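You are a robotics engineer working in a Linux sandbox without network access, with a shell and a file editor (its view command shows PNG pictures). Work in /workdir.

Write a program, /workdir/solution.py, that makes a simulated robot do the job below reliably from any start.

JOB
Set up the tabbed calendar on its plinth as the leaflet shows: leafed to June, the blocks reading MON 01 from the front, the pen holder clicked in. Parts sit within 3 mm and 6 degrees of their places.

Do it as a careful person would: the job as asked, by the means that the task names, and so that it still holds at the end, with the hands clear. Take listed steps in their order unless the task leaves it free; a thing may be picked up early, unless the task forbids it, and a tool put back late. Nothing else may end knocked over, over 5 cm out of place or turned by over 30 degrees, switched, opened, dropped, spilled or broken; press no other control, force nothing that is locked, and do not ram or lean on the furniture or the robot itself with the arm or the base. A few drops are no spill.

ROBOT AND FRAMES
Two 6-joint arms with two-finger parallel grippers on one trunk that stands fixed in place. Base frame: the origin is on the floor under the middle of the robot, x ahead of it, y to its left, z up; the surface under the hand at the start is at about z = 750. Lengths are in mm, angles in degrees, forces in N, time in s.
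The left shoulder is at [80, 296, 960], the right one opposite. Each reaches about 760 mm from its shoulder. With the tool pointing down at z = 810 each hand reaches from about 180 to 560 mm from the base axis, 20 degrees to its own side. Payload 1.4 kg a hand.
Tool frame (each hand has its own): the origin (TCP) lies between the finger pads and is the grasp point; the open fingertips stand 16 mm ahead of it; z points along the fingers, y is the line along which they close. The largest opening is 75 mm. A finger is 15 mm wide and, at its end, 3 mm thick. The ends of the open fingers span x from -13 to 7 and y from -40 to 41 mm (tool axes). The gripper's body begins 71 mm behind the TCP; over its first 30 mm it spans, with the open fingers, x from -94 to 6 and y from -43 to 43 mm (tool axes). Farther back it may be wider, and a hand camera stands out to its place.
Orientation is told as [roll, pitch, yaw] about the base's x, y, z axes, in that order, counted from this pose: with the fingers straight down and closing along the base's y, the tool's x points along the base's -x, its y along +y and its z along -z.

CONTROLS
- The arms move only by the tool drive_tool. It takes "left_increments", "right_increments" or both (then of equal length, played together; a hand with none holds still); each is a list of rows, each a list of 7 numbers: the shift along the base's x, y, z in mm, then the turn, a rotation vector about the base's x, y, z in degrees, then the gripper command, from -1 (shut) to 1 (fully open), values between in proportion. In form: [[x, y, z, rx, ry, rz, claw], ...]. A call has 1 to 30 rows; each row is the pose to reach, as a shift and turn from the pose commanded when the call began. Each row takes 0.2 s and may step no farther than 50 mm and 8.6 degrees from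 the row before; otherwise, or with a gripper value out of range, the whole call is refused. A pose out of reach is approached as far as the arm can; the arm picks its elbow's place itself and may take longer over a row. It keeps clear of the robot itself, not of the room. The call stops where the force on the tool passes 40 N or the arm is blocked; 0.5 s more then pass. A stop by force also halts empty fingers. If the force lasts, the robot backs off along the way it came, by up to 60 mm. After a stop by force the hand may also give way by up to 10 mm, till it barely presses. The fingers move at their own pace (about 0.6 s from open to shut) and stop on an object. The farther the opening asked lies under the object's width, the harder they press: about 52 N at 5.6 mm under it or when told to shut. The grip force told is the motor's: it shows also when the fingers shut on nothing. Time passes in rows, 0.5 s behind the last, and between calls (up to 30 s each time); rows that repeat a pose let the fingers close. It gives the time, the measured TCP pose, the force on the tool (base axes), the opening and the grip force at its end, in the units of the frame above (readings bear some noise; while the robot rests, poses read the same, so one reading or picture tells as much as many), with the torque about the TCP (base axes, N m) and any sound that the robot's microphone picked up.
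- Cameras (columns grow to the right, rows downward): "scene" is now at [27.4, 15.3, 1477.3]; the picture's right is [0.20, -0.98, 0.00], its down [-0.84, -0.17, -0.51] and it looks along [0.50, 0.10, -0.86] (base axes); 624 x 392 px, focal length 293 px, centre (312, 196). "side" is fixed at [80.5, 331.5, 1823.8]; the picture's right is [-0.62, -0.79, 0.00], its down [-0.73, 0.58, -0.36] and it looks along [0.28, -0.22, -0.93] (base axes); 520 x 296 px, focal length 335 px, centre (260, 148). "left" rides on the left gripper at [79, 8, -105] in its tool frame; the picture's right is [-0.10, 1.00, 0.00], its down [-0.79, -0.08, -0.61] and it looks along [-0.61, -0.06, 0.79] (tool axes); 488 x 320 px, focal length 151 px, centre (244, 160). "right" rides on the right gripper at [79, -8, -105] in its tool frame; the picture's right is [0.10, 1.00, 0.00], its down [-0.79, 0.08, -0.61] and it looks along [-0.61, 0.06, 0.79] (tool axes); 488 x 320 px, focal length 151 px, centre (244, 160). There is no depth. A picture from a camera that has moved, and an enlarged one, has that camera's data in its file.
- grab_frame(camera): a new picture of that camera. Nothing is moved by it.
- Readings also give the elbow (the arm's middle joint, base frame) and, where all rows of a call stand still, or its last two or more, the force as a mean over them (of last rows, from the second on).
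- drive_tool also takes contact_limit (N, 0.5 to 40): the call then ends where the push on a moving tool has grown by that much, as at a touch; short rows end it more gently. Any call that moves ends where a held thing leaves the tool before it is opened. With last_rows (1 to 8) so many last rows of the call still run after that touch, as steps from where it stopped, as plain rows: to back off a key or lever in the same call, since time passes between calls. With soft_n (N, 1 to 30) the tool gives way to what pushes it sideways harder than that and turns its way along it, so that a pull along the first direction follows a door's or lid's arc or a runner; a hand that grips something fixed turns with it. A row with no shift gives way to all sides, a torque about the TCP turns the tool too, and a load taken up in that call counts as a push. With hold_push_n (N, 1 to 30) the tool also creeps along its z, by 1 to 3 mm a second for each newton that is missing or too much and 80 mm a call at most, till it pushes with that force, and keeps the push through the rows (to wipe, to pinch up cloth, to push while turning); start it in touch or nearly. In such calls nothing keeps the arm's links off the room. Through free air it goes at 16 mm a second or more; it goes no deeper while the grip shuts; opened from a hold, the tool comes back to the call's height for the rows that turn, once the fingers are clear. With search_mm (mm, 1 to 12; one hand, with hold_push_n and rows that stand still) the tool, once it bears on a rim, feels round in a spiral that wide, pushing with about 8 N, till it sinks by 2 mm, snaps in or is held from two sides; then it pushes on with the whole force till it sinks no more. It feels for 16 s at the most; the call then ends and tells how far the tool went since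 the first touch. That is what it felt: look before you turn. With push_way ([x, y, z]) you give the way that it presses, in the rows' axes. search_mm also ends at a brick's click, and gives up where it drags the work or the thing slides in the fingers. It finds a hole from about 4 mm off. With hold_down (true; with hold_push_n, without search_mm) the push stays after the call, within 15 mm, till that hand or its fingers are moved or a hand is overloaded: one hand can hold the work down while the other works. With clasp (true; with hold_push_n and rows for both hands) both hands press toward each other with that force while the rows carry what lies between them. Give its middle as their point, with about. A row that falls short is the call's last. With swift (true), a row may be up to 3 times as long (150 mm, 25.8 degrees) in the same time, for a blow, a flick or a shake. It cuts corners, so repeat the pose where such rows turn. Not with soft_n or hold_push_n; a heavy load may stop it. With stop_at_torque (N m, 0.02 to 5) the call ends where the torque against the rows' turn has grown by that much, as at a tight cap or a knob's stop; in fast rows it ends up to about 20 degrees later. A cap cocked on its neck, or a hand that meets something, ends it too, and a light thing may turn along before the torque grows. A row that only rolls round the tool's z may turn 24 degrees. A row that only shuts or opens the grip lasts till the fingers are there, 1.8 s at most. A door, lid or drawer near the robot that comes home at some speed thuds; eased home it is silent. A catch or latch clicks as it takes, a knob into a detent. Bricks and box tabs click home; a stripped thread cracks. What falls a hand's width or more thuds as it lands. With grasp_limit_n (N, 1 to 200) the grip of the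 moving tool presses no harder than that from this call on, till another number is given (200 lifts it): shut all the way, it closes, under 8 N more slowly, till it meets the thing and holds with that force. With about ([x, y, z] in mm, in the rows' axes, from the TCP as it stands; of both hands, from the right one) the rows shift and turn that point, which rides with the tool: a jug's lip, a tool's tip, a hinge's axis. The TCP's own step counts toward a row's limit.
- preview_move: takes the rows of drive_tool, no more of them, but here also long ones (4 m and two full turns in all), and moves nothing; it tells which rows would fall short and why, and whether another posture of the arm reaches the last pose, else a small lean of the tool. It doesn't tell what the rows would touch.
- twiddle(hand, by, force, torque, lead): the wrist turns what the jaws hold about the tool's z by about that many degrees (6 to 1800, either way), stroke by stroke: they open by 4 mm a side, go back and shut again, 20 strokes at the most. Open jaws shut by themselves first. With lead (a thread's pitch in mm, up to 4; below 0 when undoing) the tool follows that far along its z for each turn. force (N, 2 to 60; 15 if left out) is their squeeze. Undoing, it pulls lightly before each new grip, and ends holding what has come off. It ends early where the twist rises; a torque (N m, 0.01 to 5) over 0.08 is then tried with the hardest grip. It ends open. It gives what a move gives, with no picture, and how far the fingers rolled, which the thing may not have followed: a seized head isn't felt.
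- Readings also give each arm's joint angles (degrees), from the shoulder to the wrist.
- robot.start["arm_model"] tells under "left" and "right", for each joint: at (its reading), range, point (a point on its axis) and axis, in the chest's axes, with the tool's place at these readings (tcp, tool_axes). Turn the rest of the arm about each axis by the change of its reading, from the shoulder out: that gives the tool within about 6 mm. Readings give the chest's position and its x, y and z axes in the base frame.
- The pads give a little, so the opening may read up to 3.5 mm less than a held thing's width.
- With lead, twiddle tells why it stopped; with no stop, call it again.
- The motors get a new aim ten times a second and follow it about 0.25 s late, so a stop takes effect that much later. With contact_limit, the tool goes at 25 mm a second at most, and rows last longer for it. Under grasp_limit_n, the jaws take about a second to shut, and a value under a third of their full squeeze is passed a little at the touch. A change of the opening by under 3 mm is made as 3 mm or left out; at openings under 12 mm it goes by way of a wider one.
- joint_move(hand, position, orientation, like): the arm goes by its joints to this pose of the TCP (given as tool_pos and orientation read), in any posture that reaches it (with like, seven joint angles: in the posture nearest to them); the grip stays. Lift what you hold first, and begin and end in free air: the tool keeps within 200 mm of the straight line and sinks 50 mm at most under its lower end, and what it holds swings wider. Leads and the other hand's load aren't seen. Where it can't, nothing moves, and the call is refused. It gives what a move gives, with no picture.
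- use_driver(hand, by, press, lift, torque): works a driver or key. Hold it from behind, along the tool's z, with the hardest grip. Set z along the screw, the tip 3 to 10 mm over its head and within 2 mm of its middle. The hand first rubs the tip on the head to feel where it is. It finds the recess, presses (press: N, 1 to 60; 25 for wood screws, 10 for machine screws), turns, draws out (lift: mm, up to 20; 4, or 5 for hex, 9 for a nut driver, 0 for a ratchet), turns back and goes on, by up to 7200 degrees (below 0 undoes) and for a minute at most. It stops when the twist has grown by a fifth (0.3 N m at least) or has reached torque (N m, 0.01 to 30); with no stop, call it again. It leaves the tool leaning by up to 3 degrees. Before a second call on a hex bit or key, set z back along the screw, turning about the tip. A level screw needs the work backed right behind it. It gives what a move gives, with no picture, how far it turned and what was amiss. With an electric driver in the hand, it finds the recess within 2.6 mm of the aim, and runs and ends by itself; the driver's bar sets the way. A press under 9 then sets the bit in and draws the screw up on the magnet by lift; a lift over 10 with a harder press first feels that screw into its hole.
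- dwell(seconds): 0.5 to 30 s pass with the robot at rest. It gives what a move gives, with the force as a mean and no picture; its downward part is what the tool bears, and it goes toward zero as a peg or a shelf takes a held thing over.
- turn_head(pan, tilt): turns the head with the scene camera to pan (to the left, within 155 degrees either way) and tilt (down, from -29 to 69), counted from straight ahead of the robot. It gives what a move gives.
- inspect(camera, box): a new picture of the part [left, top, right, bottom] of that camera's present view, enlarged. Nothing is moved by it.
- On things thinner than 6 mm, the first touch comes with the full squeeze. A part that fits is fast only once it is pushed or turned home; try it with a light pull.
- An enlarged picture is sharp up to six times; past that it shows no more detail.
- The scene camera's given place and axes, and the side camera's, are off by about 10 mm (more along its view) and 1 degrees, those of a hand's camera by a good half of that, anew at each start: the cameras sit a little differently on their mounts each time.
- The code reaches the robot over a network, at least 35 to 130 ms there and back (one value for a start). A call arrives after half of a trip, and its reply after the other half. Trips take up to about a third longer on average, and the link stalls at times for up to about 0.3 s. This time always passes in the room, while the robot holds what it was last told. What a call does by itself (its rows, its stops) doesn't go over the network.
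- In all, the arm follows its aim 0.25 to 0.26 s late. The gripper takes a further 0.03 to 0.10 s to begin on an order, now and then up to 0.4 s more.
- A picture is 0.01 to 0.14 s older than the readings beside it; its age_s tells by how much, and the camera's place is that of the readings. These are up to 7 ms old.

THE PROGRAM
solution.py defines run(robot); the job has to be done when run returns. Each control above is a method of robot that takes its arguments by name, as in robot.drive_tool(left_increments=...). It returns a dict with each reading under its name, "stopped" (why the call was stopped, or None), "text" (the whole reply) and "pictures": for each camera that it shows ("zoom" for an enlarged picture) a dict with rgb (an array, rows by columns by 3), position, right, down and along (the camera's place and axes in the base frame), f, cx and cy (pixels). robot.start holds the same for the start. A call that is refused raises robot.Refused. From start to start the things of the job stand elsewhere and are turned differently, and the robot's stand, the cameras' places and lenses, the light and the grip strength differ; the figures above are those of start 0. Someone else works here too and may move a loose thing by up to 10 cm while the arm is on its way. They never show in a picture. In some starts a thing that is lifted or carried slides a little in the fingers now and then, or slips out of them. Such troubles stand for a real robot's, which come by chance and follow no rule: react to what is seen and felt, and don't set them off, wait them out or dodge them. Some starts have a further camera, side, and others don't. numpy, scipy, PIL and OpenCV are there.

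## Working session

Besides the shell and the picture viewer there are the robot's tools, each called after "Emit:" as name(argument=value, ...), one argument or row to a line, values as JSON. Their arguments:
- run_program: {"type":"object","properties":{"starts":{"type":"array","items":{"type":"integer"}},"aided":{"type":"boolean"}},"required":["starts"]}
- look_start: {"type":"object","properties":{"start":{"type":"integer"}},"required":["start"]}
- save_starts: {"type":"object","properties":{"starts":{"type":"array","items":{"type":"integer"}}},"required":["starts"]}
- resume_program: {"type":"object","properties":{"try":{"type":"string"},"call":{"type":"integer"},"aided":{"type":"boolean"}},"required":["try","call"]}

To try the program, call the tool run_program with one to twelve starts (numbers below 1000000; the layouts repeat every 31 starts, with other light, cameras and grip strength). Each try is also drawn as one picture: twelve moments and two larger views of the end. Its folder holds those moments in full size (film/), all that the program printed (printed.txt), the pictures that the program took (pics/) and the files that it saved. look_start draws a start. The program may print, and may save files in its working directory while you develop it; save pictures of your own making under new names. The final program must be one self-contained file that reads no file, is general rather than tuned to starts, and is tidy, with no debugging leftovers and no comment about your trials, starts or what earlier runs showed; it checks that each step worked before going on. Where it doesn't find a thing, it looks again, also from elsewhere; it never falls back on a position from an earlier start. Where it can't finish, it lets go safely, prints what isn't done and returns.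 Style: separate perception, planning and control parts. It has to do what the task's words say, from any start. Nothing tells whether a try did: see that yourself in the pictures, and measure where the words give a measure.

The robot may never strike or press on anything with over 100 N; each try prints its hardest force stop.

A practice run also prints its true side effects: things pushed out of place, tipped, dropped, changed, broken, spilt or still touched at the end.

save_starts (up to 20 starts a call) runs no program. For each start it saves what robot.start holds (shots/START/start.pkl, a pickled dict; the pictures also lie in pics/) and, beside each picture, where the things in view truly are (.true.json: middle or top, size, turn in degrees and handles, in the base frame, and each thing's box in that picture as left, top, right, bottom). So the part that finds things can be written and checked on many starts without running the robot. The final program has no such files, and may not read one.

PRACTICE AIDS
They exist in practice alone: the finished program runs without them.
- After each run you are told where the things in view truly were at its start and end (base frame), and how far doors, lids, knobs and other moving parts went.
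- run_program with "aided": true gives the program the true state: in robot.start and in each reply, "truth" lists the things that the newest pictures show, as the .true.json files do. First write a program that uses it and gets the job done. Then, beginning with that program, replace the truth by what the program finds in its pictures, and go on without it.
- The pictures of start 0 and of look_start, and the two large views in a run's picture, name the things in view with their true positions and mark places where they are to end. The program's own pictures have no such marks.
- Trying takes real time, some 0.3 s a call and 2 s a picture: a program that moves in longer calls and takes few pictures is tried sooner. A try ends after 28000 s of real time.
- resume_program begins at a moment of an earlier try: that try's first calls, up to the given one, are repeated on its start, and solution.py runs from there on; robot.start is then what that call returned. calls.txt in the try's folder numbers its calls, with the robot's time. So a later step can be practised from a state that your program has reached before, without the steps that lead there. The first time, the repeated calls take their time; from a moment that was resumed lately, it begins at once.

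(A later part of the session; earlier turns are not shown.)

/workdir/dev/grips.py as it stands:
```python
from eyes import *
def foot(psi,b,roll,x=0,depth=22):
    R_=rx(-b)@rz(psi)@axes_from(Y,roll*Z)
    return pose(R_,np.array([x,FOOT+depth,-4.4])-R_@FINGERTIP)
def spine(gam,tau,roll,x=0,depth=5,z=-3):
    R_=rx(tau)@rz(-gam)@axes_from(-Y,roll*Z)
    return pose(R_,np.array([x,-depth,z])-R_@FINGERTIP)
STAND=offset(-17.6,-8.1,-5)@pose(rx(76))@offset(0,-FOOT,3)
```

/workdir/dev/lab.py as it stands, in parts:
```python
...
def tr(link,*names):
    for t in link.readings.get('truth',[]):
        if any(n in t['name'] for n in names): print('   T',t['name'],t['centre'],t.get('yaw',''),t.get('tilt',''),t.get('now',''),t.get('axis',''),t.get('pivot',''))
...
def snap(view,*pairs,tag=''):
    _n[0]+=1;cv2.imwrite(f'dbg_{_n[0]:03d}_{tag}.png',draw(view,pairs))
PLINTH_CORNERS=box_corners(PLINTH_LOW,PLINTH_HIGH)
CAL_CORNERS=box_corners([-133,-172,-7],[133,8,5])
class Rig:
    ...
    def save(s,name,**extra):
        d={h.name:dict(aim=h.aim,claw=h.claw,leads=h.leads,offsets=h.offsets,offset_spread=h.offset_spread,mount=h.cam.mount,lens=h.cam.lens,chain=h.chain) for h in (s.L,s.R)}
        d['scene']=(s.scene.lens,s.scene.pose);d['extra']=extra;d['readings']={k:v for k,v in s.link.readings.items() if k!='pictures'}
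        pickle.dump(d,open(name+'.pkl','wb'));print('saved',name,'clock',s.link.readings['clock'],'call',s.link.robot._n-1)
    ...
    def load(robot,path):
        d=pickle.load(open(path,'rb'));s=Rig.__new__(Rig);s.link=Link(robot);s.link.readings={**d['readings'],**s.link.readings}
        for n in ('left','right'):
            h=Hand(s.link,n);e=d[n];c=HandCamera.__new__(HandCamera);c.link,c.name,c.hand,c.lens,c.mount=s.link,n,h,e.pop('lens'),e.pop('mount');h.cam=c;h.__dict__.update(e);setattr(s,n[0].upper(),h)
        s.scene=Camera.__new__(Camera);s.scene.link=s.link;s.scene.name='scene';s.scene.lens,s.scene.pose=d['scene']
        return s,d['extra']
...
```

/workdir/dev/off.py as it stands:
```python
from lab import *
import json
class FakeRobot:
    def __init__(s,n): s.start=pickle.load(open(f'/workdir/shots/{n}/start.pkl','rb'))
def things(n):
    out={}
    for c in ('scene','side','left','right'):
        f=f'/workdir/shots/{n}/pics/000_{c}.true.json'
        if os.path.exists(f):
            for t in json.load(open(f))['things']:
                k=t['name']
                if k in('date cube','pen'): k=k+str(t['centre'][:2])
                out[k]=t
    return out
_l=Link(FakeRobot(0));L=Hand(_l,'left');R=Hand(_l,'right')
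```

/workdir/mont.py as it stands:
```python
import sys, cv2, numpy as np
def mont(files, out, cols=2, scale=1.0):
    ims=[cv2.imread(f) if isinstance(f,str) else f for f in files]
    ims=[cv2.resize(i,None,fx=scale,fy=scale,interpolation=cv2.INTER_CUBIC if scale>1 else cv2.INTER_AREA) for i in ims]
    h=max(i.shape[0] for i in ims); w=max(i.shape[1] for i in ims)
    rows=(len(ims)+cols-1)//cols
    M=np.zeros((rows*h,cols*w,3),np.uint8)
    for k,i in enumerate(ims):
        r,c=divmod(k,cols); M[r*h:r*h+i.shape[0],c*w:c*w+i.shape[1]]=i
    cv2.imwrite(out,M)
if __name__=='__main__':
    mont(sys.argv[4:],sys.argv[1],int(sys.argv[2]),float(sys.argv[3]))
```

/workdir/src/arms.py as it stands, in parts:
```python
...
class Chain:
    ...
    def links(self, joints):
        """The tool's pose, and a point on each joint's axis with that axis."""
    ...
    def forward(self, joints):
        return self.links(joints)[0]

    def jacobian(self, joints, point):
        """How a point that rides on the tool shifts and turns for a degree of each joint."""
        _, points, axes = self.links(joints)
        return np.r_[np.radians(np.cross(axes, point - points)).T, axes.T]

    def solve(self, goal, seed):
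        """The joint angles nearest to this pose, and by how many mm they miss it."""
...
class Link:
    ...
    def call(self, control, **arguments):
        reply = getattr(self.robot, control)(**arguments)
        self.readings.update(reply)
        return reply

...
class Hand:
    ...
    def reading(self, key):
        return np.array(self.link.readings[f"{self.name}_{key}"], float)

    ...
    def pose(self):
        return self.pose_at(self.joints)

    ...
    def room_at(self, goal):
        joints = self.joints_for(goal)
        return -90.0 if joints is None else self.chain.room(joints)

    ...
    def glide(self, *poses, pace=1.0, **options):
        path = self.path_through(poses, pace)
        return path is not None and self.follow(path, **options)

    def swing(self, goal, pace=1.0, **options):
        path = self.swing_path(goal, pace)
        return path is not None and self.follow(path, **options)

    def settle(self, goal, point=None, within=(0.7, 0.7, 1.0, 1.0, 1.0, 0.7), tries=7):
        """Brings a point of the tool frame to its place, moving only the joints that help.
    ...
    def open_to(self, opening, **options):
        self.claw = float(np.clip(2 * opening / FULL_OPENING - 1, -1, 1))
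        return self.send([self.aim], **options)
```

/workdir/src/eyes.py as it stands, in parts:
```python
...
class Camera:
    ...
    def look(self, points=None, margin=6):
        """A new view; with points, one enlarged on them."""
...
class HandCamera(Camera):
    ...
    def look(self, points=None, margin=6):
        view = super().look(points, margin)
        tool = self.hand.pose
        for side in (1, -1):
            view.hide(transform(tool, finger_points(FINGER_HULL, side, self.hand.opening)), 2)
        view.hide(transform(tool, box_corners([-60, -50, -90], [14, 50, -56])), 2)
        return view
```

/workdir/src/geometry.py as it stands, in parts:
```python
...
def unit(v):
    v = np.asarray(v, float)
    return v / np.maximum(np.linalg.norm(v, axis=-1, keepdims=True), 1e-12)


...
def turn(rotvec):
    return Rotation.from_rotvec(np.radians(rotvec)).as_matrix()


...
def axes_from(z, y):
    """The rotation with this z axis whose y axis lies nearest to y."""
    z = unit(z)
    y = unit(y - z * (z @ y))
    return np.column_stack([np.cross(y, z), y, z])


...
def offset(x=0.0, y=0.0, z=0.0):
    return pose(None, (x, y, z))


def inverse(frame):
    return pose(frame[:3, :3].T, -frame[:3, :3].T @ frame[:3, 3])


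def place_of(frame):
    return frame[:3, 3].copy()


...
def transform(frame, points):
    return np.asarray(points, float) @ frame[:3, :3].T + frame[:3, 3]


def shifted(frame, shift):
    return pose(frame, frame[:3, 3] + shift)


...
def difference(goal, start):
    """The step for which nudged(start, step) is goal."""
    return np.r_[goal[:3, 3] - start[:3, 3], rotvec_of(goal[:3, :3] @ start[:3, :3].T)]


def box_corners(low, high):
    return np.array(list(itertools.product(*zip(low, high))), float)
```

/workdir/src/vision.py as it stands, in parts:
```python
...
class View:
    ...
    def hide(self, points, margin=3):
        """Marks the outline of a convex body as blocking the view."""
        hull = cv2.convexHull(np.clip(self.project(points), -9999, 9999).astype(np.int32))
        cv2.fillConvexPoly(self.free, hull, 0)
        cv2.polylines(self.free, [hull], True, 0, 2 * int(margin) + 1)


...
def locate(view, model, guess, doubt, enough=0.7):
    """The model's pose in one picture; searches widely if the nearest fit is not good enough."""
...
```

```bash
cd /workdir && cat > /tmp/t.py <<'E'
from off import *
for st in (1,7):
  d=pickle.load(open(f'runs/016_start{st}/log.pkl','rb'))
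  for n in ('right','left'):
    ch=d['chains'][n];print(st,n)
    for e in d['log']:
        if e['hand']!=n: continue
        q=e['q'];qq,miss=ch.solve(e['true'],q)
        T=shifted(ch.forward(q+e['offsets'][:6]),e['offsets'][6:])
        if st==1: print(q.round(0),round(e['support'],2),e['count'],'dq',qq-q,'err',difference(e['true'],T))
E
./py /tmp/t.py
```

```text
1 right
[ 52.  30.  77.  62. 100. -93.] 0.99 191 dq [-2.4  2.2 -2.7  4.9 -0.6  0.3] err [ 4.3 -0.8  1.  -0.2  0.1 -0.2]
[43. 17. 90. 60. 81. 94.] 0.91 218 dq [-1.8  2.1 -1.9  4.3 -0.4  0.6] err [ 1.8  1.4  0.   0.  -0.3  0. ]
[ 15.  29. 100.   0.  19.  71.] 0.95 194 dq [-0.7  3.2 -5.1  8.  -1.   1. ] err [4.  4.8 3.2 0.  0.8 0.5]
[ 41.  -8. 135. -16.  84. -70.] 0.9 184 dq [-3.2  3.  -1.9  3.9 -3.5  1.2] err [ 6.   0.5 -2.4  0.2  0.8  0.4]
[23. 28. 77. 46. 54. 34.] 0.97 221 dq [-1.   3.4 -4.8  6.6 -0.8  1.2] err [ 0.2  3.7  2.5 -0.   0.4  0.3]
[ 7. 28. 95. 27. 28. 38.] 0.9 228 dq [-0.5  3.8 -5.1  6.9 -0.9  1.4] err [3.7 4.6 0.9 0.2 0.7 0.5]
[ 49.  14. 105.   8.  88.  89.] 0.88 182 dq [-2.3  1.9 -1.3  3.9 -2.2  0.9] err [ 2.   1.1 -0.8  0.4  0.3  0.3]
[43. 19. 80. 56. 94. 37.] 0.92 250 dq [-1.6  2.  -1.9  4.2 -1.1  0.6] err [-0.6  2.3  1.2  0.3 -0.   0.4]
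[ 58.  12. 108.   8.  90.  16.] 0.74 159 dq [-2.6  1.4 -0.1  3.3 -2.3  0.6] err [ 1.9 -1.  -3.6  0.1  0.4  0.3]
[26. 23. 86. 37. 71. 96.] 0.98 183 dq [-1.   3.3 -4.1  5.5 -0.8  1.5] err [2.4 5.1 1.6 0.1 0.1 0.1]
[28. 11. 95. 57. 95. 62.] 0.92 176 dq [-1.7  3.  -3.1  4.4 -1.   0.9] err [ 4.   2.5  1.5  0.4  0.1 -0.1]
[ 53.  20.  99.   3. 120. -75.] 0.99 128 dq [-2.4  0.9  0.1  2.2 -2.4  0.5] err [ 2.6 -0.3  0.5  0.7 -0.3  0.6]
[ 17.   9. 122. -17.  31.  66.] 0.88 233 dq [-1.   3.3 -3.4  5.4 -1.5  1.8] err [3.6 4.3 1.1 0.3 0.7 0.6]
[ 54.  12. 100.  27. 107.  79.] 0.86 224 dq [-2.1  1.7 -1.1  3.4 -1.6  0.6] err [1.3 2.6 0.6 0.3 0.1 0.2]
[ 50.  12.  97.  54. 129.  53.] 0.9 195 dq [-2.3  0.9  0.3  0.8 -1.3 -0.8] err [ 2.5  2.4 -1.6  0.8 -0.3  0.6]
[  48.   24.   84.   63.   89. -109.] 0.92 197 dq [-2.2  2.5 -2.8  5.1 -0.3  0.2] err [ 4.2  0.3  0.7 -0.4 -0.   0.1]
[ 41.  14.  88.  30.  99. -25.] 0.95 179 dq [-1.6  2.  -1.3  3.7 -1.8  0.9] err [-1.   3.  -1.5  0.3  0.3  0.7]
[ 34.   2. 118.   9.  75. -91.] 0.88 187 dq [-2.2  3.2 -2.8  5.1 -2.   0.7] err [ 4.4  1.8 -1.1 -0.   0.7  0.3]
[ 29.  32.  73.  63.  55. -84.] 0.81 166 dq [-1.4  3.9 -5.4  7.4 -0.2  0.3] err [ 2.2  1.1  0.5 -0.5  0.2  0.5]
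[ 22.  40.  53.  50.  68. -35.] 0.86 136 dq [-0.9  4.9 -7.8  8.  -1.   1.2] err [-0.7  4.2  0.8  0.   0.5  0.5]
[ 51.  33.  54.  70.  95. -24.] 0.97 232 dq [-2.1  2.  -2.1  4.8 -1.1  0.5] err [-0.1 -2.3 -0.9 -0.1  0.4  0.1]
[25. 25. 93. 66. 65. 49.] 0.86 172 dq [-1.2  2.9 -3.8  5.4 -0.   1.3] err [ 4.2  3.5  1.2 -0.2 -0.4  0.1]
[ 42.  12.  89.  54.  67. -34.] 0.92 222 dq [-2.6  3.4 -4.   7.  -1.4  0.1] err [ 3.  -1.6  2.4 -0.4  1.1 -0.1]
[ 35.   0. 136. -28.  67.  63.] 0.77 197 dq [-2.   3.2 -2.1  3.7 -2.5  1.5] err [ 3.1  4.3 -2.   0.3  0.5  0.6]
[ 39.  13. 100.  23.  69.  23.] 0.9 222 dq [-1.9  2.4 -2.3  4.9 -1.5  1. ] err [ 1.7  1.  -0.   0.1  0.4  0. ]
[ 22.   1. 113.  35.  51. -75.] 0.88 168 dq [-1.7  3.8 -3.3  5.8 -1.1  0. ] err [ 3.6  1.2 -0.8 -0.2  0.5  0.5]
1 left
[ 44.   1. 106.  59. 119.  67.] 0.84 216 dq [ 0.4  2.2 -0.3  1.1  3.7 -2.2] err [-1.2 -0.8 -4.1 -0.7 -0.2 -0.3]
[ 55.   5. 119.  31. 131. -99.] 1.0 149 dq [-0.6  2.5 -1.1  1.1  3.9 -3.6] err [ 3.2  1.2 -1.4  0.  -0.2 -0.2]
[45. 38. 51. 76. 92. 46.] 0.93 249 dq [ 0.8  3.3 -3.7  4.1  4.  -1.8] err [-4.3 -0.5 -2.7 -0.2  0.  -0.3]
[ 18.  11.  99.  69.  40. -26.] 0.83 178 dq [ 1.6  2.3 -1.7  2.3  4.4 -0.7] err [-0.8 -0.6 -1.1  0.2 -0.3 -0.3]
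[ 39.  23.  83.  64. 111. -19.] 0.9 191 dq [ 0.3  2.8 -2.7  3.6  4.1 -1.7] err [ 0.1  1.3 -1.  -0.2 -0.1  0.3]
[ 53.  -1. 115.  26. 101.  31.] 0.84 206 dq [ 0.1  2.6 -0.5  1.9  3.5 -2.5] err [-2.1  1.3 -5.2  0.2  0.2 -0.5]
[ 40.  39.  59.  51.  98. -80.] 0.94 145 dq [ 0.7  4.1 -5.   4.9  4.3 -2. ] err [-0.6 -1.5 -2.1  0.2 -0.1 -0.3]
[ 36. -16. 131.  27.  85.  74.] 0.79 178 dq [ 0.7  2.9 -0.6  1.3  3.7 -2.2] err [-1.7 -1.  -2.1 -0.3 -0.1 -0.8]
[ 43.  -1. 112.  14. 107. -69.] 1.0 200 dq [ 0.5  2.9 -1.4  2.3  3.9 -2.3] err [-0.  -0.9 -1.6  0.2 -0.1 -0.5]
[ 28. -20. 132.  35. 109.  22.] 0.82 222 dq [ 0.7  3.  -0.6  0.8  3.4 -2. ] err [ 1.6 -1.4 -2.2 -0.7 -0.3 -0.7]
[ -5.  -7. 126.  13.  50.  88.] 0.83 183 dq [ 0.3  3.5 -3.4  4.2  2.7 -2.1] err [ 3.8  7.3  5.7 -0.8  0.1 -1. ]
[  29.  -11.  121.   30.   73. -105.] 0.97 194 dq [ 0.8  3.  -1.4  2.2  4.4 -1.8] err [ 1.1  0.5 -0.6  0.1 -0.2 -0.2]
[ 3. 26. 82. 57. 79. 15.] 0.96 182 dq [ 1.7  2.4 -3.2  4.   3.8 -0.5] err [ 1.6 -3.1  4.1 -0.6 -0.5  0.1]
[  28.   -4.  123.   15.   66. -104.] 0.89 152 dq [ 0.7  3.5 -2.4  3.1  4.3 -1.9] err [ 2.9  0.4 -0.8  0.3  0.1 -0.1]
[ 38.  13.  88.  69. 112.  35.] 0.9 244 dq [ 0.5  2.5 -1.7  2.6  3.9 -1.5] err [-0.8 -0.4 -2.2 -0.6 -0.2  0.3]
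[  5.  -7. 143. -30.  56. -92.] 0.88 148 dq [ 1.7  2.9 -1.8  2.3  4.4 -1.5] err [ 2.  -1.9  1.8 -0.2 -0.3 -0.8]
[ 54.  12.  98.  49. 105. -63.] 1.0 215 dq [ 0.2  2.6 -1.1  2.3  4.6 -2.3] err [-0.6  1.4 -3.9  0.4 -0.4 -0. ]
[ 51.  29.  80.  71. 116. -75.] 1.0 171 dq [ 0.2  3.2 -3.1  3.4  4.5 -2. ] err [ 1.4 -0.5 -2.2 -0.1 -0.4  0.2]
[ 37. -11. 122.  24.  95. -62.] 0.98 218 dq [ 0.   3.5 -2.5  3.4  3.2 -2.5] err [ 2.  -0.   0.4  0.2  0.6 -0.7]
[  49.   21.   85.   55.  119. -101.] 1.0 131 dq [ 0.2  1.   0.5  0.8  4.5 -2.5] err [-2.   3.8 -0.9 -0.6 -1.1 -0.2]
[ 43.  -6. 113.  48. 123.  36.] 0.84 226 dq [ 0.7  2.6 -0.8  1.7  3.8 -1.9] err [-1.4 -2.  -3.  -0.4 -0.  -0.3]
[  8.  15. 104.  43.  50.  79.] 1.0 152 dq [ 1.7  2.3 -2.2  2.7  3.9 -0.7] err [ 0.9 -2.5  3.1 -0.5 -0.5 -0.4]
[-1. 29. 79. 61. 35.  5.] 0.94 242 dq [ 1.9  2.3 -3.3  3.6  4.1 -0.3] err [-0.  -2.6  4.5 -0.2 -0.1 -0.4]
[ 31.  -1. 100.  64.  71. -56.] 0.84 190 dq [ 1.2  3.2 -2.2  3.1  4.9 -1. ] err [-0.1 -0.2 -0.3  0.6 -0.   0.2]
[ 16. -16. 127.  28.  77.  14.] 0.8 217 dq [ 1.5  2.7 -0.8  1.5  3.9 -1.4] err [-0.6 -1.8 -0.8 -0.5 -0.2 -0.8]
[ 56.  19.  94.  55. 136. -36.] 0.93 174 dq [-0.3  2.6 -1.8  2.5  4.2 -2.5] err [ 0.8  2.  -2.4 -0.  -0.1  0.4]
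7 right
7 left
```

```bash
cd /workdir && cat > /tmp/t.py <<'E'
from off import *
np.set_printoptions(precision=2)
def torque(ch,q):
    T,p,a=ch.links(q)
    masses=[(1.2,(p[1]+p[2])/2,1),(1.0,(p[2]+p[3])/2,2),(0.4,p[4],3),(0.9,transform(T,[-35,0,-100]),5)]
    return np.array([sum(m*9.81e-3*np.cross(c-p[j],-Z)@a[j] for m,c,k in masses if k>=j) for j in range(6)])
for st in (1,7):
  d=pickle.load(open(f'runs/016_start{st}/log.pkl','rb'))
  for n in ('right','left'):
    ch=d['chains'][n];E=[e for e in d['log'] if e['hand']==n and e['support']>0.75];M=d['mounts'][n]
    rows=[];ys=[]
    for e in E:
        q=e['q'];off=e['offsets'][:6];T=ch.forward(q+off);cam=transform(T,M[:3,3]);J=ch.jacobian(q+off,place_of(T));t=torque(ch,q)
        Rt=T[:3,:3]
        camrot=np.r_[np.array([np.radians(np.cross(Rt[:,k],place_of(T)-cam)) for k in range(3)]).T,Rt]
        world=np.r_[np.array([np.radians(np.cross(np.eye(3)[k],place_of(T)-place_of(d['P']))) for k in range(3)]).T,np.eye(3)]
        F=dict(off=J,base=np.eye(6,3),camrot=camrot,tool=np.r_[Rt,np.zeros((3,3))],world=world,grav=(J*t)[:,1:],sign=(J*np.tanh(t/0.1))[:,3:],dirn=J*np.sign(q-e['before']),gain=J*np.radians(q-ch.rest))
        rows.append(F);ys.append(difference(e['true'],T)+J@off)
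    w=np.tile([1,1,1,4,4,4],len(E));y=np.concatenate(ys)
    for keys in (['off','base'],['off','base','world'],['off','base','world','camrot','tool'],['off','base','world','grav'],['off','base','world','sign'],['off','base','world','dirn'],['off','base','world','gain'],['off','base','world','grav','camrot','tool']):
        A=np.concatenate([np.hstack([F[k] for k in keys]) for F in rows])
        x=np.linalg.solve((A.T*w*w)@A+0.02*np.eye(A.shape[1]),(A.T*w*w)@y);r=(y-A@x).reshape(-1,6)
        print(st,n,len(E),keys[2:],'rms',np.sqrt((r**2).mean(0)),x[12:] if len(keys)>3 else x)
E
./py /tmp/t.py
```

```text
1 right 25 [] rms [1.25 1.33 1.12 0.21 0.27 0.19] [ 0.2  -0.52  0.4   4.65 -0.37  2.61 18.75 -3.01 -4.76]
1 right 25 ['world'] rms [1.25 1.35 1.07 0.19 0.26 0.19] [-1.49 -0.37  0.37  4.67 -0.48  2.7   8.85  7.97 -3.77 -0.05 -0.24  1.71]
1 right 25 ['world', 'camrot', 'tool'] rms [0.86 0.88 0.96 0.13 0.22 0.17] [-0.25  0.03  0.37  1.6   0.72 -0.21]
1 right 25 ['world', 'grav'] rms [1.24 1.32 1.   0.19 0.26 0.19] [ 0.05 -0.03  0.26  0.23 -0.27]
1 right 25 ['world', 'sign'] rms [1.28 1.33 1.07 0.19 0.24 0.18] [ 0.44  0.03 -0.06]
1 right 25 ['world', 'dirn'] rms [0.99 1.1  0.95 0.19 0.22 0.16] [-0.18 -0.05 -0.02 -0.07 -0.13 -0.03]
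1 right 25 ['world', 'gain'] rms [1.06 1.25 1.01 0.18 0.26 0.18] [-0.5  -0.56 -0.59 -0.34 -0.41  0.01]
1 right 25 ['world', 'grav', 'camrot', 'tool'] rms [0.86 0.85 0.88 0.11 0.23 0.16] [ 0.03 -0.09  0.31  0.53  0.25 -0.23  0.05  0.36  1.61  0.72  0.2 ]
1 left 26 [] rms [1.4  2.13 2.43 0.42 0.34 0.32] [ 0.91  0.17  0.12  3.41  3.94 -1.57 10.47 -4.79 -3.96]
1 left 26 ['world'] rms [1.43 2.11 1.19 0.31 0.3  0.27] [ 0.03  0.72  0.07  3.59  3.19 -1.1  12.28 -7.25  0.46  0.53 -1.15 -0.92]
1 left 26 ['world', 'camrot', 'tool'] rms [1.1  2.15 0.9  0.22 0.28 0.17] [ 0.15  0.32  0.17  0.7   0.33 -0.09]
1 left 26 ['world', 'grav'] rms [1.46 2.11 1.21 0.31 0.29 0.24] [-0.01 -0.02  0.09  0.08  1.24]
1 left 26 ['world', 'sign'] rms [1.47 2.1  1.18 0.31 0.29 0.24] [1.56 0.1  0.16]
1 left 26 ['world', 'dirn'] rms [1.43 1.86 1.05 0.3  0.3  0.21] [-0.18 -0.13 -0.02 -0.02 -0.07  0.03]
1 left 26 ['world', 'gain'] rms [1.44 2.08 1.19 0.25 0.27 0.24] [-0.32 -0.6  -0.5  -0.3  -0.51 -0.02]
1 left 26 ['world', 'grav', 'camrot', 'tool'] rms [1.09 2.13 0.87 0.14 0.25 0.16] [-0.02  0.1   0.31  0.92  0.4   0.14  0.38  0.19  0.75  0.33  1.57]
7 right 25 [] rms [2.02 1.8  1.08 0.24 0.16 0.29] [  0.41  -0.4    1.11  -6.13   0.82  -1.4  -21.26   2.47   5.13]
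7 right 25 ['world'] rms [2.03 1.85 0.99 0.22 0.17 0.27] [  1.92  -0.49   1.    -6.06   0.61  -1.29 -11.71  -9.63   3.36  -0.3   -0.05  -1.53]
7 right 25 ['world', 'camrot', 'tool'] rms [1.39 1.27 0.99 0.17 0.17 0.19] [ 0.16  0.2  -0.23  2.2  -0.34 -1.41]
7 right 25 ['world', 'grav'] rms [1.98 1.81 0.87 0.17 0.18 0.24] [ 0.05 -0.26  0.12  0.66  5.8 ]
7 right 25 ['world', 'sign'] rms [2.06 1.76 1.03 0.17 0.16 0.23] [-0.05  0.2   0.56]
7 right 25 ['world', 'dirn'] rms [1.98 1.39 0.85 0.23 0.16 0.16] [-0.19 -0.03 -0.04 -0.02 -0.01 -0.01]
7 right 25 ['world', 'gain'] rms [1.97 1.75 0.77 0.18 0.16 0.24] [-0.37  0.07 -0.27 -0.13 -0.58 -0.12]
7 right 25 ['world', 'grav', 'camrot', 'tool'] rms [1.32 1.18 0.8  0.12 0.16 0.18] [ 0.09 -0.13  0.23  0.71  4.37  0.17  0.22 -0.25  2.29 -0.32 -0.95]
7 left 6 [] rms [1.7  1.76 1.47 0.17 0.35 0.41] [-1.32 -0.41  1.53  1.47 -1.52 -4.42  5.22 -3.78  1.75]
7 left 6 ['world'] rms [1.56 1.64 1.04 0.17 0.31 0.42] [-1.83 -0.43  1.23  1.48 -2.18 -4.07  3.96 -2.19 -0.39  0.86 -0.26 -0.54]
7 left 6 ['world', 'camrot', 'tool'] rms [1.5  1.59 0.81 0.17 0.23 0.33] [-0.35  0.54  0.37 -2.27  1.38  0.57]
7 left 6 ['world', 'grav'] rms [1.54 1.66 0.92 0.18 0.29 0.29] [-0.12 -0.44  0.35 -1.17  4.55]
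7 left 6 ['world', 'sign'] rms [1.58 1.52 1.01 0.18 0.32 0.29] [-0.72 -0.42  0.71]
7 left 6 ['world', 'dirn'] rms [1.48 1.24 1.03 0.13 0.31 0.22] [ 0.11  0.12 -0.03  0.27  0.31 -0.11]
7 left 6 ['world', 'gain'] rms [1.22 1.67 0.76 0.18 0.28 0.23] [-1.6  -0.22  0.75  0.63  0.17 -0.17]
7 left 6 ['world', 'grav', 'camrot', 'tool'] rms [1.48 1.62 0.93 0.15 0.24 0.27] [-0.13 -0.24  0.16 -0.8   0.29 -0.21  0.5   0.34 -1.76  1.43 -0.  ]
```

```bash
cd /workdir && cat >> /tmp/t.py <<'E'
print()
for st in (1,7):
  d=pickle.load(open(f'runs/016_start{st}/log.pkl','rb'));s0=FakeRobot(st).start
  for n in ('right','left'):
    ch=d['chains'][n];E=[e for e in d['log'] if e['hand']==n and e['support']>0.75];M=d['mounts'][n]
    def res(x):
        out=[]
        for e in E:
            q=e['q'];T=shifted(ch.forward(q+x[:6]+np.sign(q-e['before'])*x[15:21]),x[6:9])@pose(turn(x[12:15]),x[9:12])
            out.append(difference(e['true'],T)*[1,1,1,4,4,4])
        return np.r_[np.concatenate(out),x[9:12]/1.5,x[12:15]/0.3,x[15:]/0.1,x[:6]/[1,1,1,4,4,4]]
    from scipy.optimize import least_squares
    r=least_squares(res,np.zeros(21));x=r.x
    q0=np.array(s0[n+'_joint angles'])[ch.MOVING]
    print(st,n,x,np.sqrt((r.fun[:6*len(E)].reshape(-1,6)**2).mean(0)))
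    for q in (q0,ch.rest,[20,30,100,50,90,20]):
        q=np.array(q,float);print('    ',q,difference(shifted(ch.forward(q+x[:6]),x[6:9]),ch.forward(q)))
E
./py /tmp/t.py | tail -16
```

```text
1 right [ 0.23  0.07 -0.13  4.59 -0.26  2.62 17.56 -4.28 -3.62  1.4   0.43 -0.31 -0.22  0.02  0.   -0.12 -0.05  0.01  0.01 -0.05 -0.04] [0.62 0.66 0.92 0.56 0.87 0.59]
     [-33.    5.  100.2  75.   90.6 -32.9] [ 3.07  9.21  0.31  2.57  3.71 -2.41]
     [-32.98   5.04 100.2   75.03  90.58 -32.88] [ 3.07  9.2   0.33  2.57  3.71 -2.41]
     [ 20.  30. 100.  50.  90.  20.] [-0.52 -6.71  0.49 -1.41  4.32 -2.41]
1 left [ 0.9   0.7  -0.2   3.07  3.96 -1.59  8.21 -3.28 -1.61  0.88 -0.99  1.48  0.09  0.3   0.04 -0.1  -0.05  0.06 -0.03 -0.    0.03] [1.27 1.91 2.09 1.25 1.27 1.08]
     [30.1 13.5 90.1 76.1 90.2 29.7] [ 1.39 10.06 -2.77  5.21  1.13 -2.59]
     [30.06 13.45 90.11 76.14 90.21 29.73] [ 1.38 10.05 -2.76  5.21  1.13 -2.59]
     [ 20.  30. 100.  50.  90.  20.] [-1.97  8.48 -2.7   4.93  2.02 -2.61]
7 right [  0.35   0.01   0.4   -5.93   0.78  -1.42 -21.63   2.3    3.83   2.21   0.21  -1.15   0.18   0.19  -0.01  -0.12   0.02  -0.01  -0.02  -0.05  -0.05] [1.45 0.95 0.95 0.68 0.66 0.52]
     [-28.9   6.   94.7  78.9  90.7 -28.5] [ -1.23 -10.61  -0.    -3.39  -4.41   1.73]
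     [-28.89   6.03  94.68  78.85  90.74 -28.49] [ -1.23 -10.6    0.01  -3.39  -4.41   1.73]
     [ 20.  30. 100.  50.  90.  20.] [-0.45  8.86 -0.87  1.11 -5.47  1.74]
7 left [-0.99 -0.01  0.48  1.98 -1.63 -4.1   2.63 -0.37 -1.64 -1.9   0.34  0.71 -0.31  0.18  0.01  0.04  0.08  0.03  0.13  0.17 -0.06] [1.57 1.44 0.83 0.51 0.83 1.2 ]
     [38.1  5.1 88.4 86.1 90.3 37.9] [-4.98  8.26 -1.24  0.14  2.94 -3.09]
     [38.15  5.12 88.42 86.13 90.27 37.95] [-4.98  8.26 -1.22  0.14  2.94 -3.09]
     [ 20.  30. 100.  50.  90.  20.] [-7.25  7.35 -1.04 -0.82  2.83 -3.08]
```

```bash
cd /workdir && cat > solution.py <<'E'
import sys; sys.path.insert(0,'/workdir/dev')
from lab import *
from grips import *
def run(robot):
    g,ex=Rig.load(robot,'/workdir/runs/014_start1/handover.pkl');P=ex['P'];L,R=g.L,g.R
    R.offsets[:]=[0.2,-0.52,0.4,4.65,-0.37,2.61,18.75,-3.01,-4.76]
    Gr=foot(-40,0,-1,x=-55);H=L.pose@inverse(Gr)
    print(R.swing(H@spine(15,85,1,depth=50,x=20)@offset(0,0,-150)))
    v=R.cam.look();f=locate(v,CALENDAR_EDGES,H,(10,10,10,3,3,3),0.7);snap(v,(CALENDAR_EDGES,f.frame),tag='right')
    print(f.support,f.count,difference(f.frame,H),f.spread,transform(f.frame,HINGE));H=f.frame
    print('in hand',difference(inverse(H)@L.pose,Gr))
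    R.open_to(50)
    S=lambda d,x=10,z=-1:H@spine(50,35,1,depth=d,x=x,z=z)
    print(R.swing(S(-20,50,70)))
    v=R.cam.look();f=locate(v,CALENDAR_EDGES,H,(5,5,5,1,1,1),0.6);snap(v,(CALENDAR_EDGES,f.frame),tag='near')
    print(f.support,f.count,difference(f.frame,H),f.spread,transform(f.frame,HINGE));H=f.frame
    R.glide(S(-40,30,20),S(-25),pace=0.5)
    for d in (-10,-4,0,4,8,12):
        R.glide(S(d),pace=0.3);R.settle(S(d),tries=3);a=R.pose;l=L.pose
        v=R.cam.look(transform(a,box_corners([-20,-35,-10],[20,35,50])))
        R.open_to(0,grasp_limit_n=8);g.link.call('dwell',seconds=0.6)
        v=R.cam.look(transform(R.pose,box_corners([-20,-35,-10],[20,35,50])))
        print(d,'opening',R.opening,R.reading('grip_force'),transform(inverse(H)@a,FINGERTIP),transform(inverse(H)@R.pose,FINGERTIP),difference(L.pose,l))
        R.open_to(50)
    g.save('probed',P=P,H=H)
E
```

```text
(no output)
```

Emit:
resume_program(
  try="014_start1",
  call=39,
)

```text
start 1: the program ran to its end; ended at 112 s after 48 calls; force stops 0; side effects: set calendar is still touched; set calendar stand is still touched; picture: runs/017_start1/film.png
truly, at the start (base frame, mm): calendar plinth middle [446.0, 68.0, 764.0], turned -94.0 degrees; date cube middle [398.0, -157.0, 770.0], turned -68.0 degrees; tabbed calendar middle [426.0, 386.0, 794.0], turned -90.0 degrees; weekday block middle [357.0, -223.0, 770.0], turned -82.0 degrees; date cube middle [472.0, -331.0, 770.0], turned 153.0 degrees; desk pen middle [526.0, -244.0, 827.0], turned -90.0 degrees; pen holder middle [527.0, -186.0, 807.0], turned -90.0 degrees; desk pad middle [429.0, 86.0, 752.0], turned -90.0 degrees; pen middle [440.0, -610.0, 755.0], turned -10.0 degrees; back board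 middle [415.0, 386.0, 792.0], turned to -0.0 degrees (shut 0.0, open 28.0); tabbed january leaf middle [435.0, 384.0, 798.0], turned to -0.0 degrees (shut 0.0, open 329.0); tabbed march leaf middle [436.0, 384.0, 798.0], turned to -0.0 degrees (shut 0.0, open 329.0); tabbed may leaf middle [436.0, 384.0, 797.0], turned to -0.0 degrees (shut 0.0, open 329.0); tabbed july leaf middle [436.0, 384.0, 797.0], turned to -0.0 degrees (shut 0.0, open 329.0); tabbed september leaf middle [437.0, 384.0, 796.0], turned to -0.0 degrees (shut 0.0, open 329.0); pen middle [400.0, -655.0, 755.0], turned 5.0 degrees
truly, at the end (base frame, mm): calendar plinth middle [446.0, 68.0, 764.0], turned -94.0 degrees; date cube middle [398.0, -157.0, 770.0], turned -68.0 degrees; tabbed calendar middle [414.0, -2.0, 944.0], turned -144.0 degrees; weekday block middle [357.0, -223.0, 770.0], turned -82.0 degrees; date cube middle [472.0, -331.0, 770.0], turned 153.0 degrees; desk pen middle [526.0, -244.0, 827.0], turned -90.0 degrees; pen holder middle [527.0, -186.0, 807.0], turned -90.0 degrees; tabbed november leaf middle [418.0, -12.0, 944.0], turned to -0.0 degrees (shut 0.0, open 329.0); tabbed september leaf middle [418.0, -12.0, 945.0], turned to -0.0 degrees (shut 0.0, open 329.0); tabbed july leaf middle [418.0, -11.0, 945.0], turned to -0.0 degrees (shut 0.0, open 329.0); tabbed may leaf middle [417.0, -11.0, 946.0], turned to -0.0 degrees (shut 0.0, open 329.0); tabbed march leaf middle [417.0, -11.0, 946.0], turned to -0.0 degrees (shut 0.0, open 329.0); tabbed december leaf middle [421.0, -10.0, 946.0], turned to -0.0 degrees (shut 0.0, open 329.0); tabbed january leaf middle [416.0, -11.0, 947.0], turned to -0.0 degrees (shut 0.0, open 329.0); tabbed october leaf middle [421.0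, -9.0, 946.0], turned to -0.0 degrees (shut 0.0, open 329.0); tabbed august leaf middle [420.0, -9.0, 946.0], turned to -0.0 degrees (shut 0.0, open 329.0)
truly, parts that move: back board turns from 0 (shut) to 28 (open) degrees: -0 at the start, -0 to -0 on the way, -0 at the end; tabbed january leaf turns from 0 (shut) to 329 (open) degrees: -0 at the start, -0 to -0 on the way, -0 at the end; tabbed march leaf turns from 0 (shut) to 329 (open) degrees: -0 at the start, -0 to -0 on the way, -0 at the end; tabbed may leaf turns from 0 (shut) to 329 (open) degrees: -0 at the start, -0 to -0 on the way, -0 at the end; tabbed july leaf turns from 0 (shut) to 329 (open) degrees: -0 at the start, -0 to -0 on the way, -0 at the end; tabbed september leaf turns from 0 (shut) to 329 (open) degrees: -0 at the start, -0 to -0 on the way, -0 at the end; tabbed february leaf turns from 0 (shut) to 329 (open) degrees: -0 at the start, -0 to -0 on the way, -0 at the end; tabbed april leaf turns from 0 (shut) to 329 (open) degrees: -0 at the start, -0 to -0 on the way, -0 at the end
True
0.8568019823053452 101 [-11.2  -3.3  -4.9   0.8   0.4  -3. ] [0.3 0.5 1.  0.4 0.2 0.2] [459.9 -60.6 939.2]
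in hand [-3.   0.9  1.3 -0.2 -0.2  3.1]
True
0.6911704248147431 58 [-1.6 -4.  -3.3  0.3  0.4 -0. ] [0.8 1.2 0.4 0.3 0.2 0.2] [458.3 -64.6 936. ]
-10 opening 0.0 28.0 [10.1 10.1 -1.5] [9.5 9.6 0.2] [-0.9  0.6  0.8  0.4 -0.1 -0.3]
-4 opening 11.8 7.5 [10.1  3.9 -1.4] [8.6 2.4 1.8] [ 1.  -0.1 -1.1  0.4 -0.   0.2]
0 opening 11.8 11.6 [10.4 -0.2 -1.2] [ 8.9 -0.7 -1. ] [ 0.2 -0.1 -0.4  0.1 -0.1  0. ]
4 opening 11.8 10.4 [ 9.8 -3.9 -0.8] [ 8.3 -3.1  0.4] [-0.5  0.2  1.2 -0.3  0.1 -0.2]
8 opening 14.3 7.0 [10.  -7.7 -0.9] [ 9.5 -6.7 -1.1] [-0.1 -0.   0.1 -0.1  0.  -0. ]
12 opening 16.7 10.2 [ 10.5 -12.1  -0.7] [  9.2 -11.5  -1.2] [-0.1  0.   0.3 -0.  -0.   0. ]
saved probed clock 111.8 call 48
```

```bash
cd /workdir && python3 mont.py /tmp/a.png 4 0.75 $(ls runs/017_start1/pics/*zoom.png) ; tail -1 runs/017_start1/calls.txt | cut -c1-200
```

```text
87 111.8 s drive_tool
```

View /tmp/a.png

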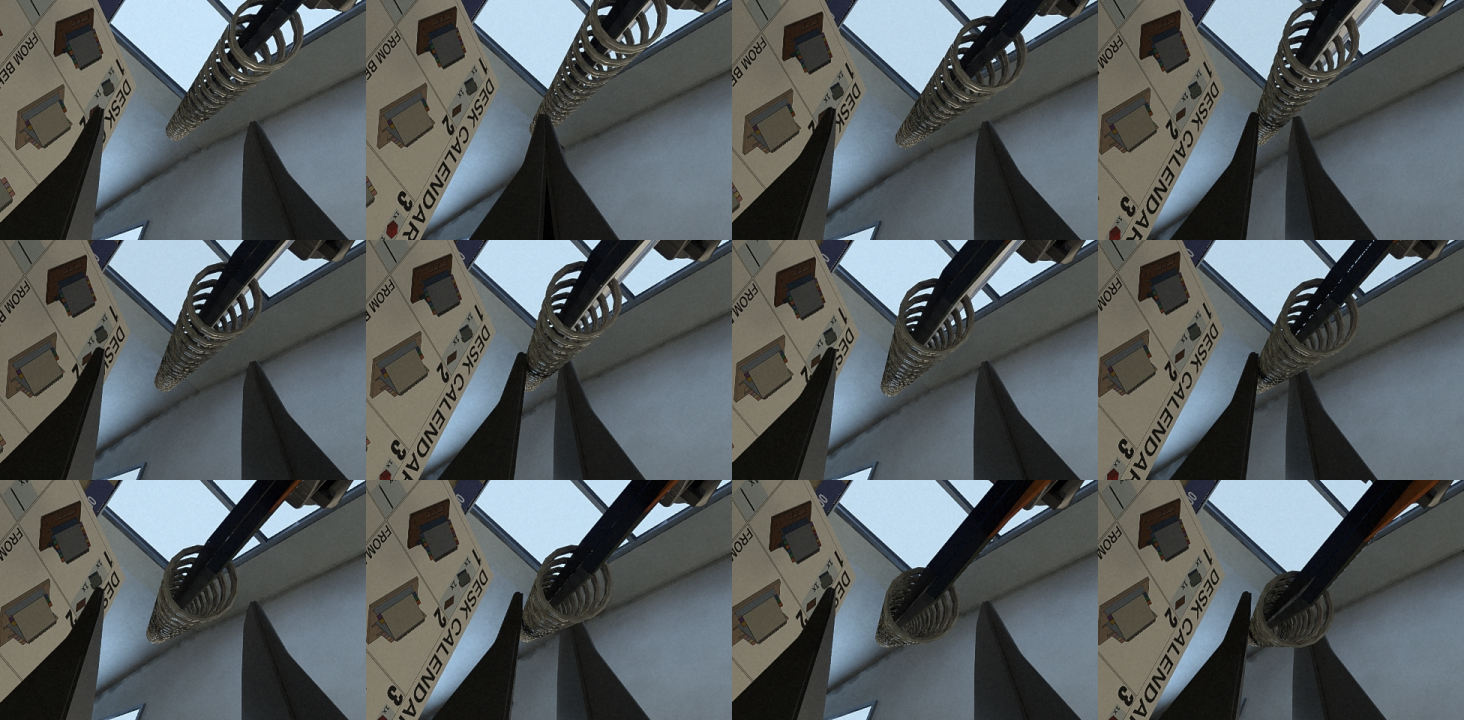

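```bash
cd /workdir && cat > solution.py <<'E'
import sys; sys.path.insert(0,'/workdir/dev')
from lab import *
from grips import *
def run(robot):
    g,ex=Rig.load(robot,'/workdir/runs/017_start1/probed.pkl');P=ex['P'];H=ex['H'];L,R=g.L,g.R
    S=lambda d,x=10,z=-1:H@spine(50,35,1,depth=d,x=x,z=z)
    def see(tag):
        g.scene.look(transform(H,box_corners([-200,-250,-100],[200,100,100])));print(tag,R.opening,place_of(R.pose));tr(g.link,'tabbed cal','back b')
    R.glide(S(2),pace=0.3);R.settle(S(2),tries=3)
    R.open_to(0,grasp_limit_n=200);Gs=inverse(H)@R.pose
    see('both')
    L.open_to(40);see('opened')
    L.glide(L.pose@offset(0,0,-70),pace=0.5);see('withdrawn');R.cam.look()
    L.swing(pose(TOOL_DOWN,[260,450,1020]))
    R.glide(shifted(R.pose,[0,0,70]),pace=0.5)
    goal=shifted(P@STAND,[-20,0,60])
    print(R.swing(goal@Gs,pace=0.5),R.settle(goal@Gs,within=(2,2,2,1,1,1)));H=goal;see('upright');R.cam.look()
    print('expected hinge',transform(R.pose@inverse(Gs),HINGE))
    g.save('upright',P=P,Gs=Gs)
E
```

```text
(no output)
```

Emit:
resume_program(
  try="017_start1",
  call=87,
  aided=true,
)

```text
start 1: the program ran to its end; ended at 130 s after 16 calls; force stops 0; side effects: set calendar is still touched; picture: runs/018_start1/film.png
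truly, at the start (base frame, mm): calendar plinth middle [446.0, 68.0, 764.0], turned -94.0 degrees; date cube middle [398.0, -157.0, 770.0], turned -68.0 degrees; tabbed calendar middle [426.0, 386.0, 794.0], turned -90.0 degrees; weekday block middle [357.0, -223.0, 770.0], turned -82.0 degrees; date cube middle [472.0, -331.0, 770.0], turned 153.0 degrees; desk pen middle [526.0, -244.0, 827.0], turned -90.0 degrees; pen holder middle [527.0, -186.0, 807.0], turned -90.0 degrees; desk pad middle [429.0, 86.0, 752.0], turned -90.0 degrees; pen middle [440.0, -610.0, 755.0], turned -10.0 degrees; back board middle [415.0, 386.0, 792.0], turned to -0.0 degrees (shut 0.0, open 28.0); tabbed january leaf middle [435.0, 384.0, 798.0], turned to -0.0 degrees (shut 0.0, open 329.0); tabbed march leaf middle [436.0, 384.0, 798.0], turned to -0.0 degrees (shut 0.0, open 329.0); tabbed may leaf middle [436.0, 384.0, 797.0], turned to -0.0 degrees (shut 0.0, open 329.0); tabbed july leaf middle [436.0, 384.0, 797.0], turned to -0.0 degrees (shut 0.0, open 329.0); tabbed september leaf middle [437.0, 384.0, 796.0], turned to -0.0 degrees (shut 0.0, open 329.0); pen middle [400.0, -655.0, 755.0], turned 5.0 degrees
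truly, at the end (base frame, mm): calendar plinth middle [446.0, 68.0, 764.0], turned -94.0 degrees; date cube middle [398.0, -157.0, 770.0], turned -68.0 degrees; tabbed calendar middle [442.0, 87.0, 909.0], turned -94.0 degrees; weekday block middle [357.0, -223.0, 770.0], turned -82.0 degrees; date cube middle [472.0, -331.0, 770.0], turned 153.0 degrees; desk pen middle [526.0, -244.0, 827.0], turned -90.0 degrees; pen holder middle [527.0, -186.0, 807.0], turned -90.0 degrees; tabbed november leaf middle [443.0, 85.0, 920.0], turned to -0.0 degrees (shut 0.0, open 329.0); tabbed september leaf middle [442.0, 85.0, 919.0], turned to -0.0 degrees (shut 0.0, open 329.0); tabbed july leaf middle [442.0, 85.0, 919.0], turned to -0.0 degrees (shut 0.0, open 329.0); tabbed may leaf middle [441.0, 85.0, 919.0], turned to -0.0 degrees (shut 0.0, open 329.0); tabbed march leaf middle [440.0, 85.0, 919.0], turned to -0.0 degrees (shut 0.0, open 329.0); tabbed december leaf middle [443.0, 89.0, 920.0], turned to -0.0 degrees (shut 0.0, open 329.0); tabbed january leaf middle [440.0, 85.0, 919.0], turned to -0.0 degrees (shut 0.0, open 329.0); tabbed october leaf middle [443.0, 89.0, 919.0], turned to -0.0 degrees (shut 0.0, open 329.0); tabbed august leaf middle [442.0, 89.0, 919.0], turned to -0.0 degrees (shut 0.0, open 329.0)
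truly, parts that move: back board turns from 0 (shut) to 28 (open) degrees: -0 at the start, -0 to -0 on the way, -0 at the end; tabbed january leaf turns from 0 (shut) to 329 (open) degrees: -0 at the start, -0 to -0 on the way, -0 at the end; tabbed march leaf turns from 0 (shut) to 329 (open) degrees: -0 at the start, -0 to -0 on the way, -0 at the end; tabbed may leaf turns from 0 (shut) to 329 (open) degrees: -0 at the start, -0 to -0 on the way, -0 at the end; tabbed july leaf turns from 0 (shut) to 329 (open) degrees: -0 at the start, -0 to -0 on the way, -0 at the end; tabbed september leaf turns from 0 (shut) to 329 (open) degrees: -0 at the start, -0 to -0 on the way, -0 at the end; tabbed february leaf turns from 0 (shut) to 329 (open) degrees: -0 at the start, -0 to -0 on the way, -0 at the end; tabbed april leaf turns from 0 (shut) to 329 (open) degrees: -0 at the start, -0 to -0 on the way, -0 at the end
both 11.5 [445.5 -90.4 934.4]
   T tabbed calendar [414.0, -2.0, 942.0] -144.0 21   
opened 11.2 [445.7 -90.5 934. ]
   T tabbed calendar [415.0, -2.0, 941.0] -144.0 21   
withdrawn 11.2 [445.3 -90.1 933.6]
   T tabbed calendar [415.0, -1.0, 940.0] -144.0 21   
True True
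upright 11.2 [454.1  58.7 998.8]
   T tabbed calendar [442.0, 87.0, 909.0] -94.0 77   
expected hinge [459.9  83.1 984.5]
saved upright clock 130.1 call 16
```

```bash
cd /workdir && python3 mont.py /tmp/a.png 3 0.85 $(ls runs/018_start1/pics/*.png) ; tail -1 runs/018_start1/calls.txt | cut -c1-200
```

```text
103 130.3 s grab_frame
```

View /tmp/a.png

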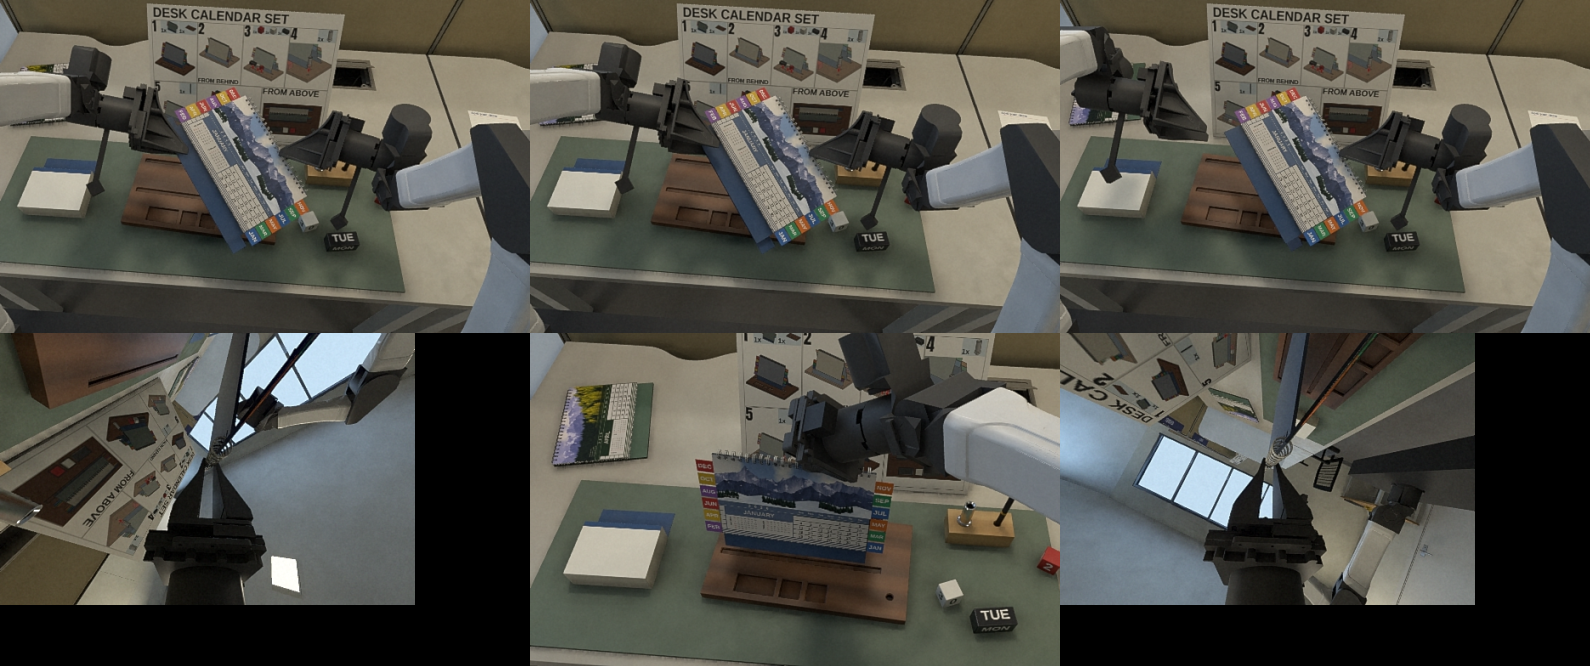

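```bash
cd /workdir && cat >> dev/grips.py <<'E'
def view_poses(h,eye,target,up=26):
    out=[]
    for roll in range(0,360,15):
        z=unit(np.array(target,float)-eye);C=pose(axes_from(z,-Z+0.01*X)@rz(roll)@rx(-up),eye);T=C@inverse(h.cam.mount)
        out.append((h.room_at(T),roll,T))
    return sorted(out,key=lambda t:-t[0])
E
cat > solution.py <<'E'
import sys; sys.path.insert(0,'/workdir/dev')
from lab import *
from grips import *
def run(robot):
    g,ex=Rig.load(robot,'/workdir/runs/018_start1/upright.pkl');P=ex['P'];Gs=ex['Gs'];L,R=g.L,g.R
    vp=view_poses(L,transform(P,[-240,-170,190]),transform(P,[-30,10,45]));print([(round(a),b) for a,b,_ in vp[:8]],vp[0][2])
    L.open_to(0);L.swing(vp[0][2])
    def observe(tag):
        C=R.pose@inverse(Gs)
        v=L.cam.look(np.r_[transform(P,PLINTH_CORNERS),transform(C,CAL_CORNERS)],10)
        fc=locate(v,CALENDAR_EDGES,C,(8,8,8,2,2,2),0.6);v.hide(transform(fc.frame,np.r_[CAL_CORNERS,[[-130,-155,-85],[130,-155,-85]]]))
        fp=locate(v,PLINTH_EDGES,P,(8,8,8,2,2,2));v.free[:]=1;snap(v,(CALENDAR_EDGES,fc.frame),(PLINTH_EDGES,fp.frame),tag=tag)
        rel=inverse(fp.frame)@fc.frame;ft=offset(0,FOOT,-3)
        print(tag,round(fc.support,2),fc.count,round(fp.support,2),fp.count,'foot',difference(rel@ft,STAND@ft),'arm says',difference(inverse(P)@C@ft,STAND@ft),fc.spread)
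        v=g.scene.look(np.r_[transform(P,PLINTH_CORNERS),transform(C,CAL_CORNERS)],10)
        return rel
    tipc=transform(inverse(Gs),[0,FOOT,-40])
    for up in (25,12,12):
        goal=P@shifted(STAND,[0,0,up])@Gs
        R.glide(goal,pace=0.3);print(R.settle(goal,point=tipc,within=(1,1,1.5,0.8,0.5,0.5)))
        rel=observe(f'up{up}');Gs=inverse(P@rel)@R.pose
    g.save('above',P=P,Gs=Gs)
    for up in (5,0,-4):
        goal=P@shifted(STAND,[0,0,up])@Gs
        R.glide(goal,pace=0.1,learn=False);print(R.reading('force'));observe(f'down{up}')
    tr(g.link,'tabbed cal','back b')
    R.open_to(34);R.glide(R.pose@offset(0,0,-50),pace=0.4);observe('free')
    tr(g.link,'tabbed cal','back b')
    g.save('stood',P=P)
E
```

```text
(no output)
```

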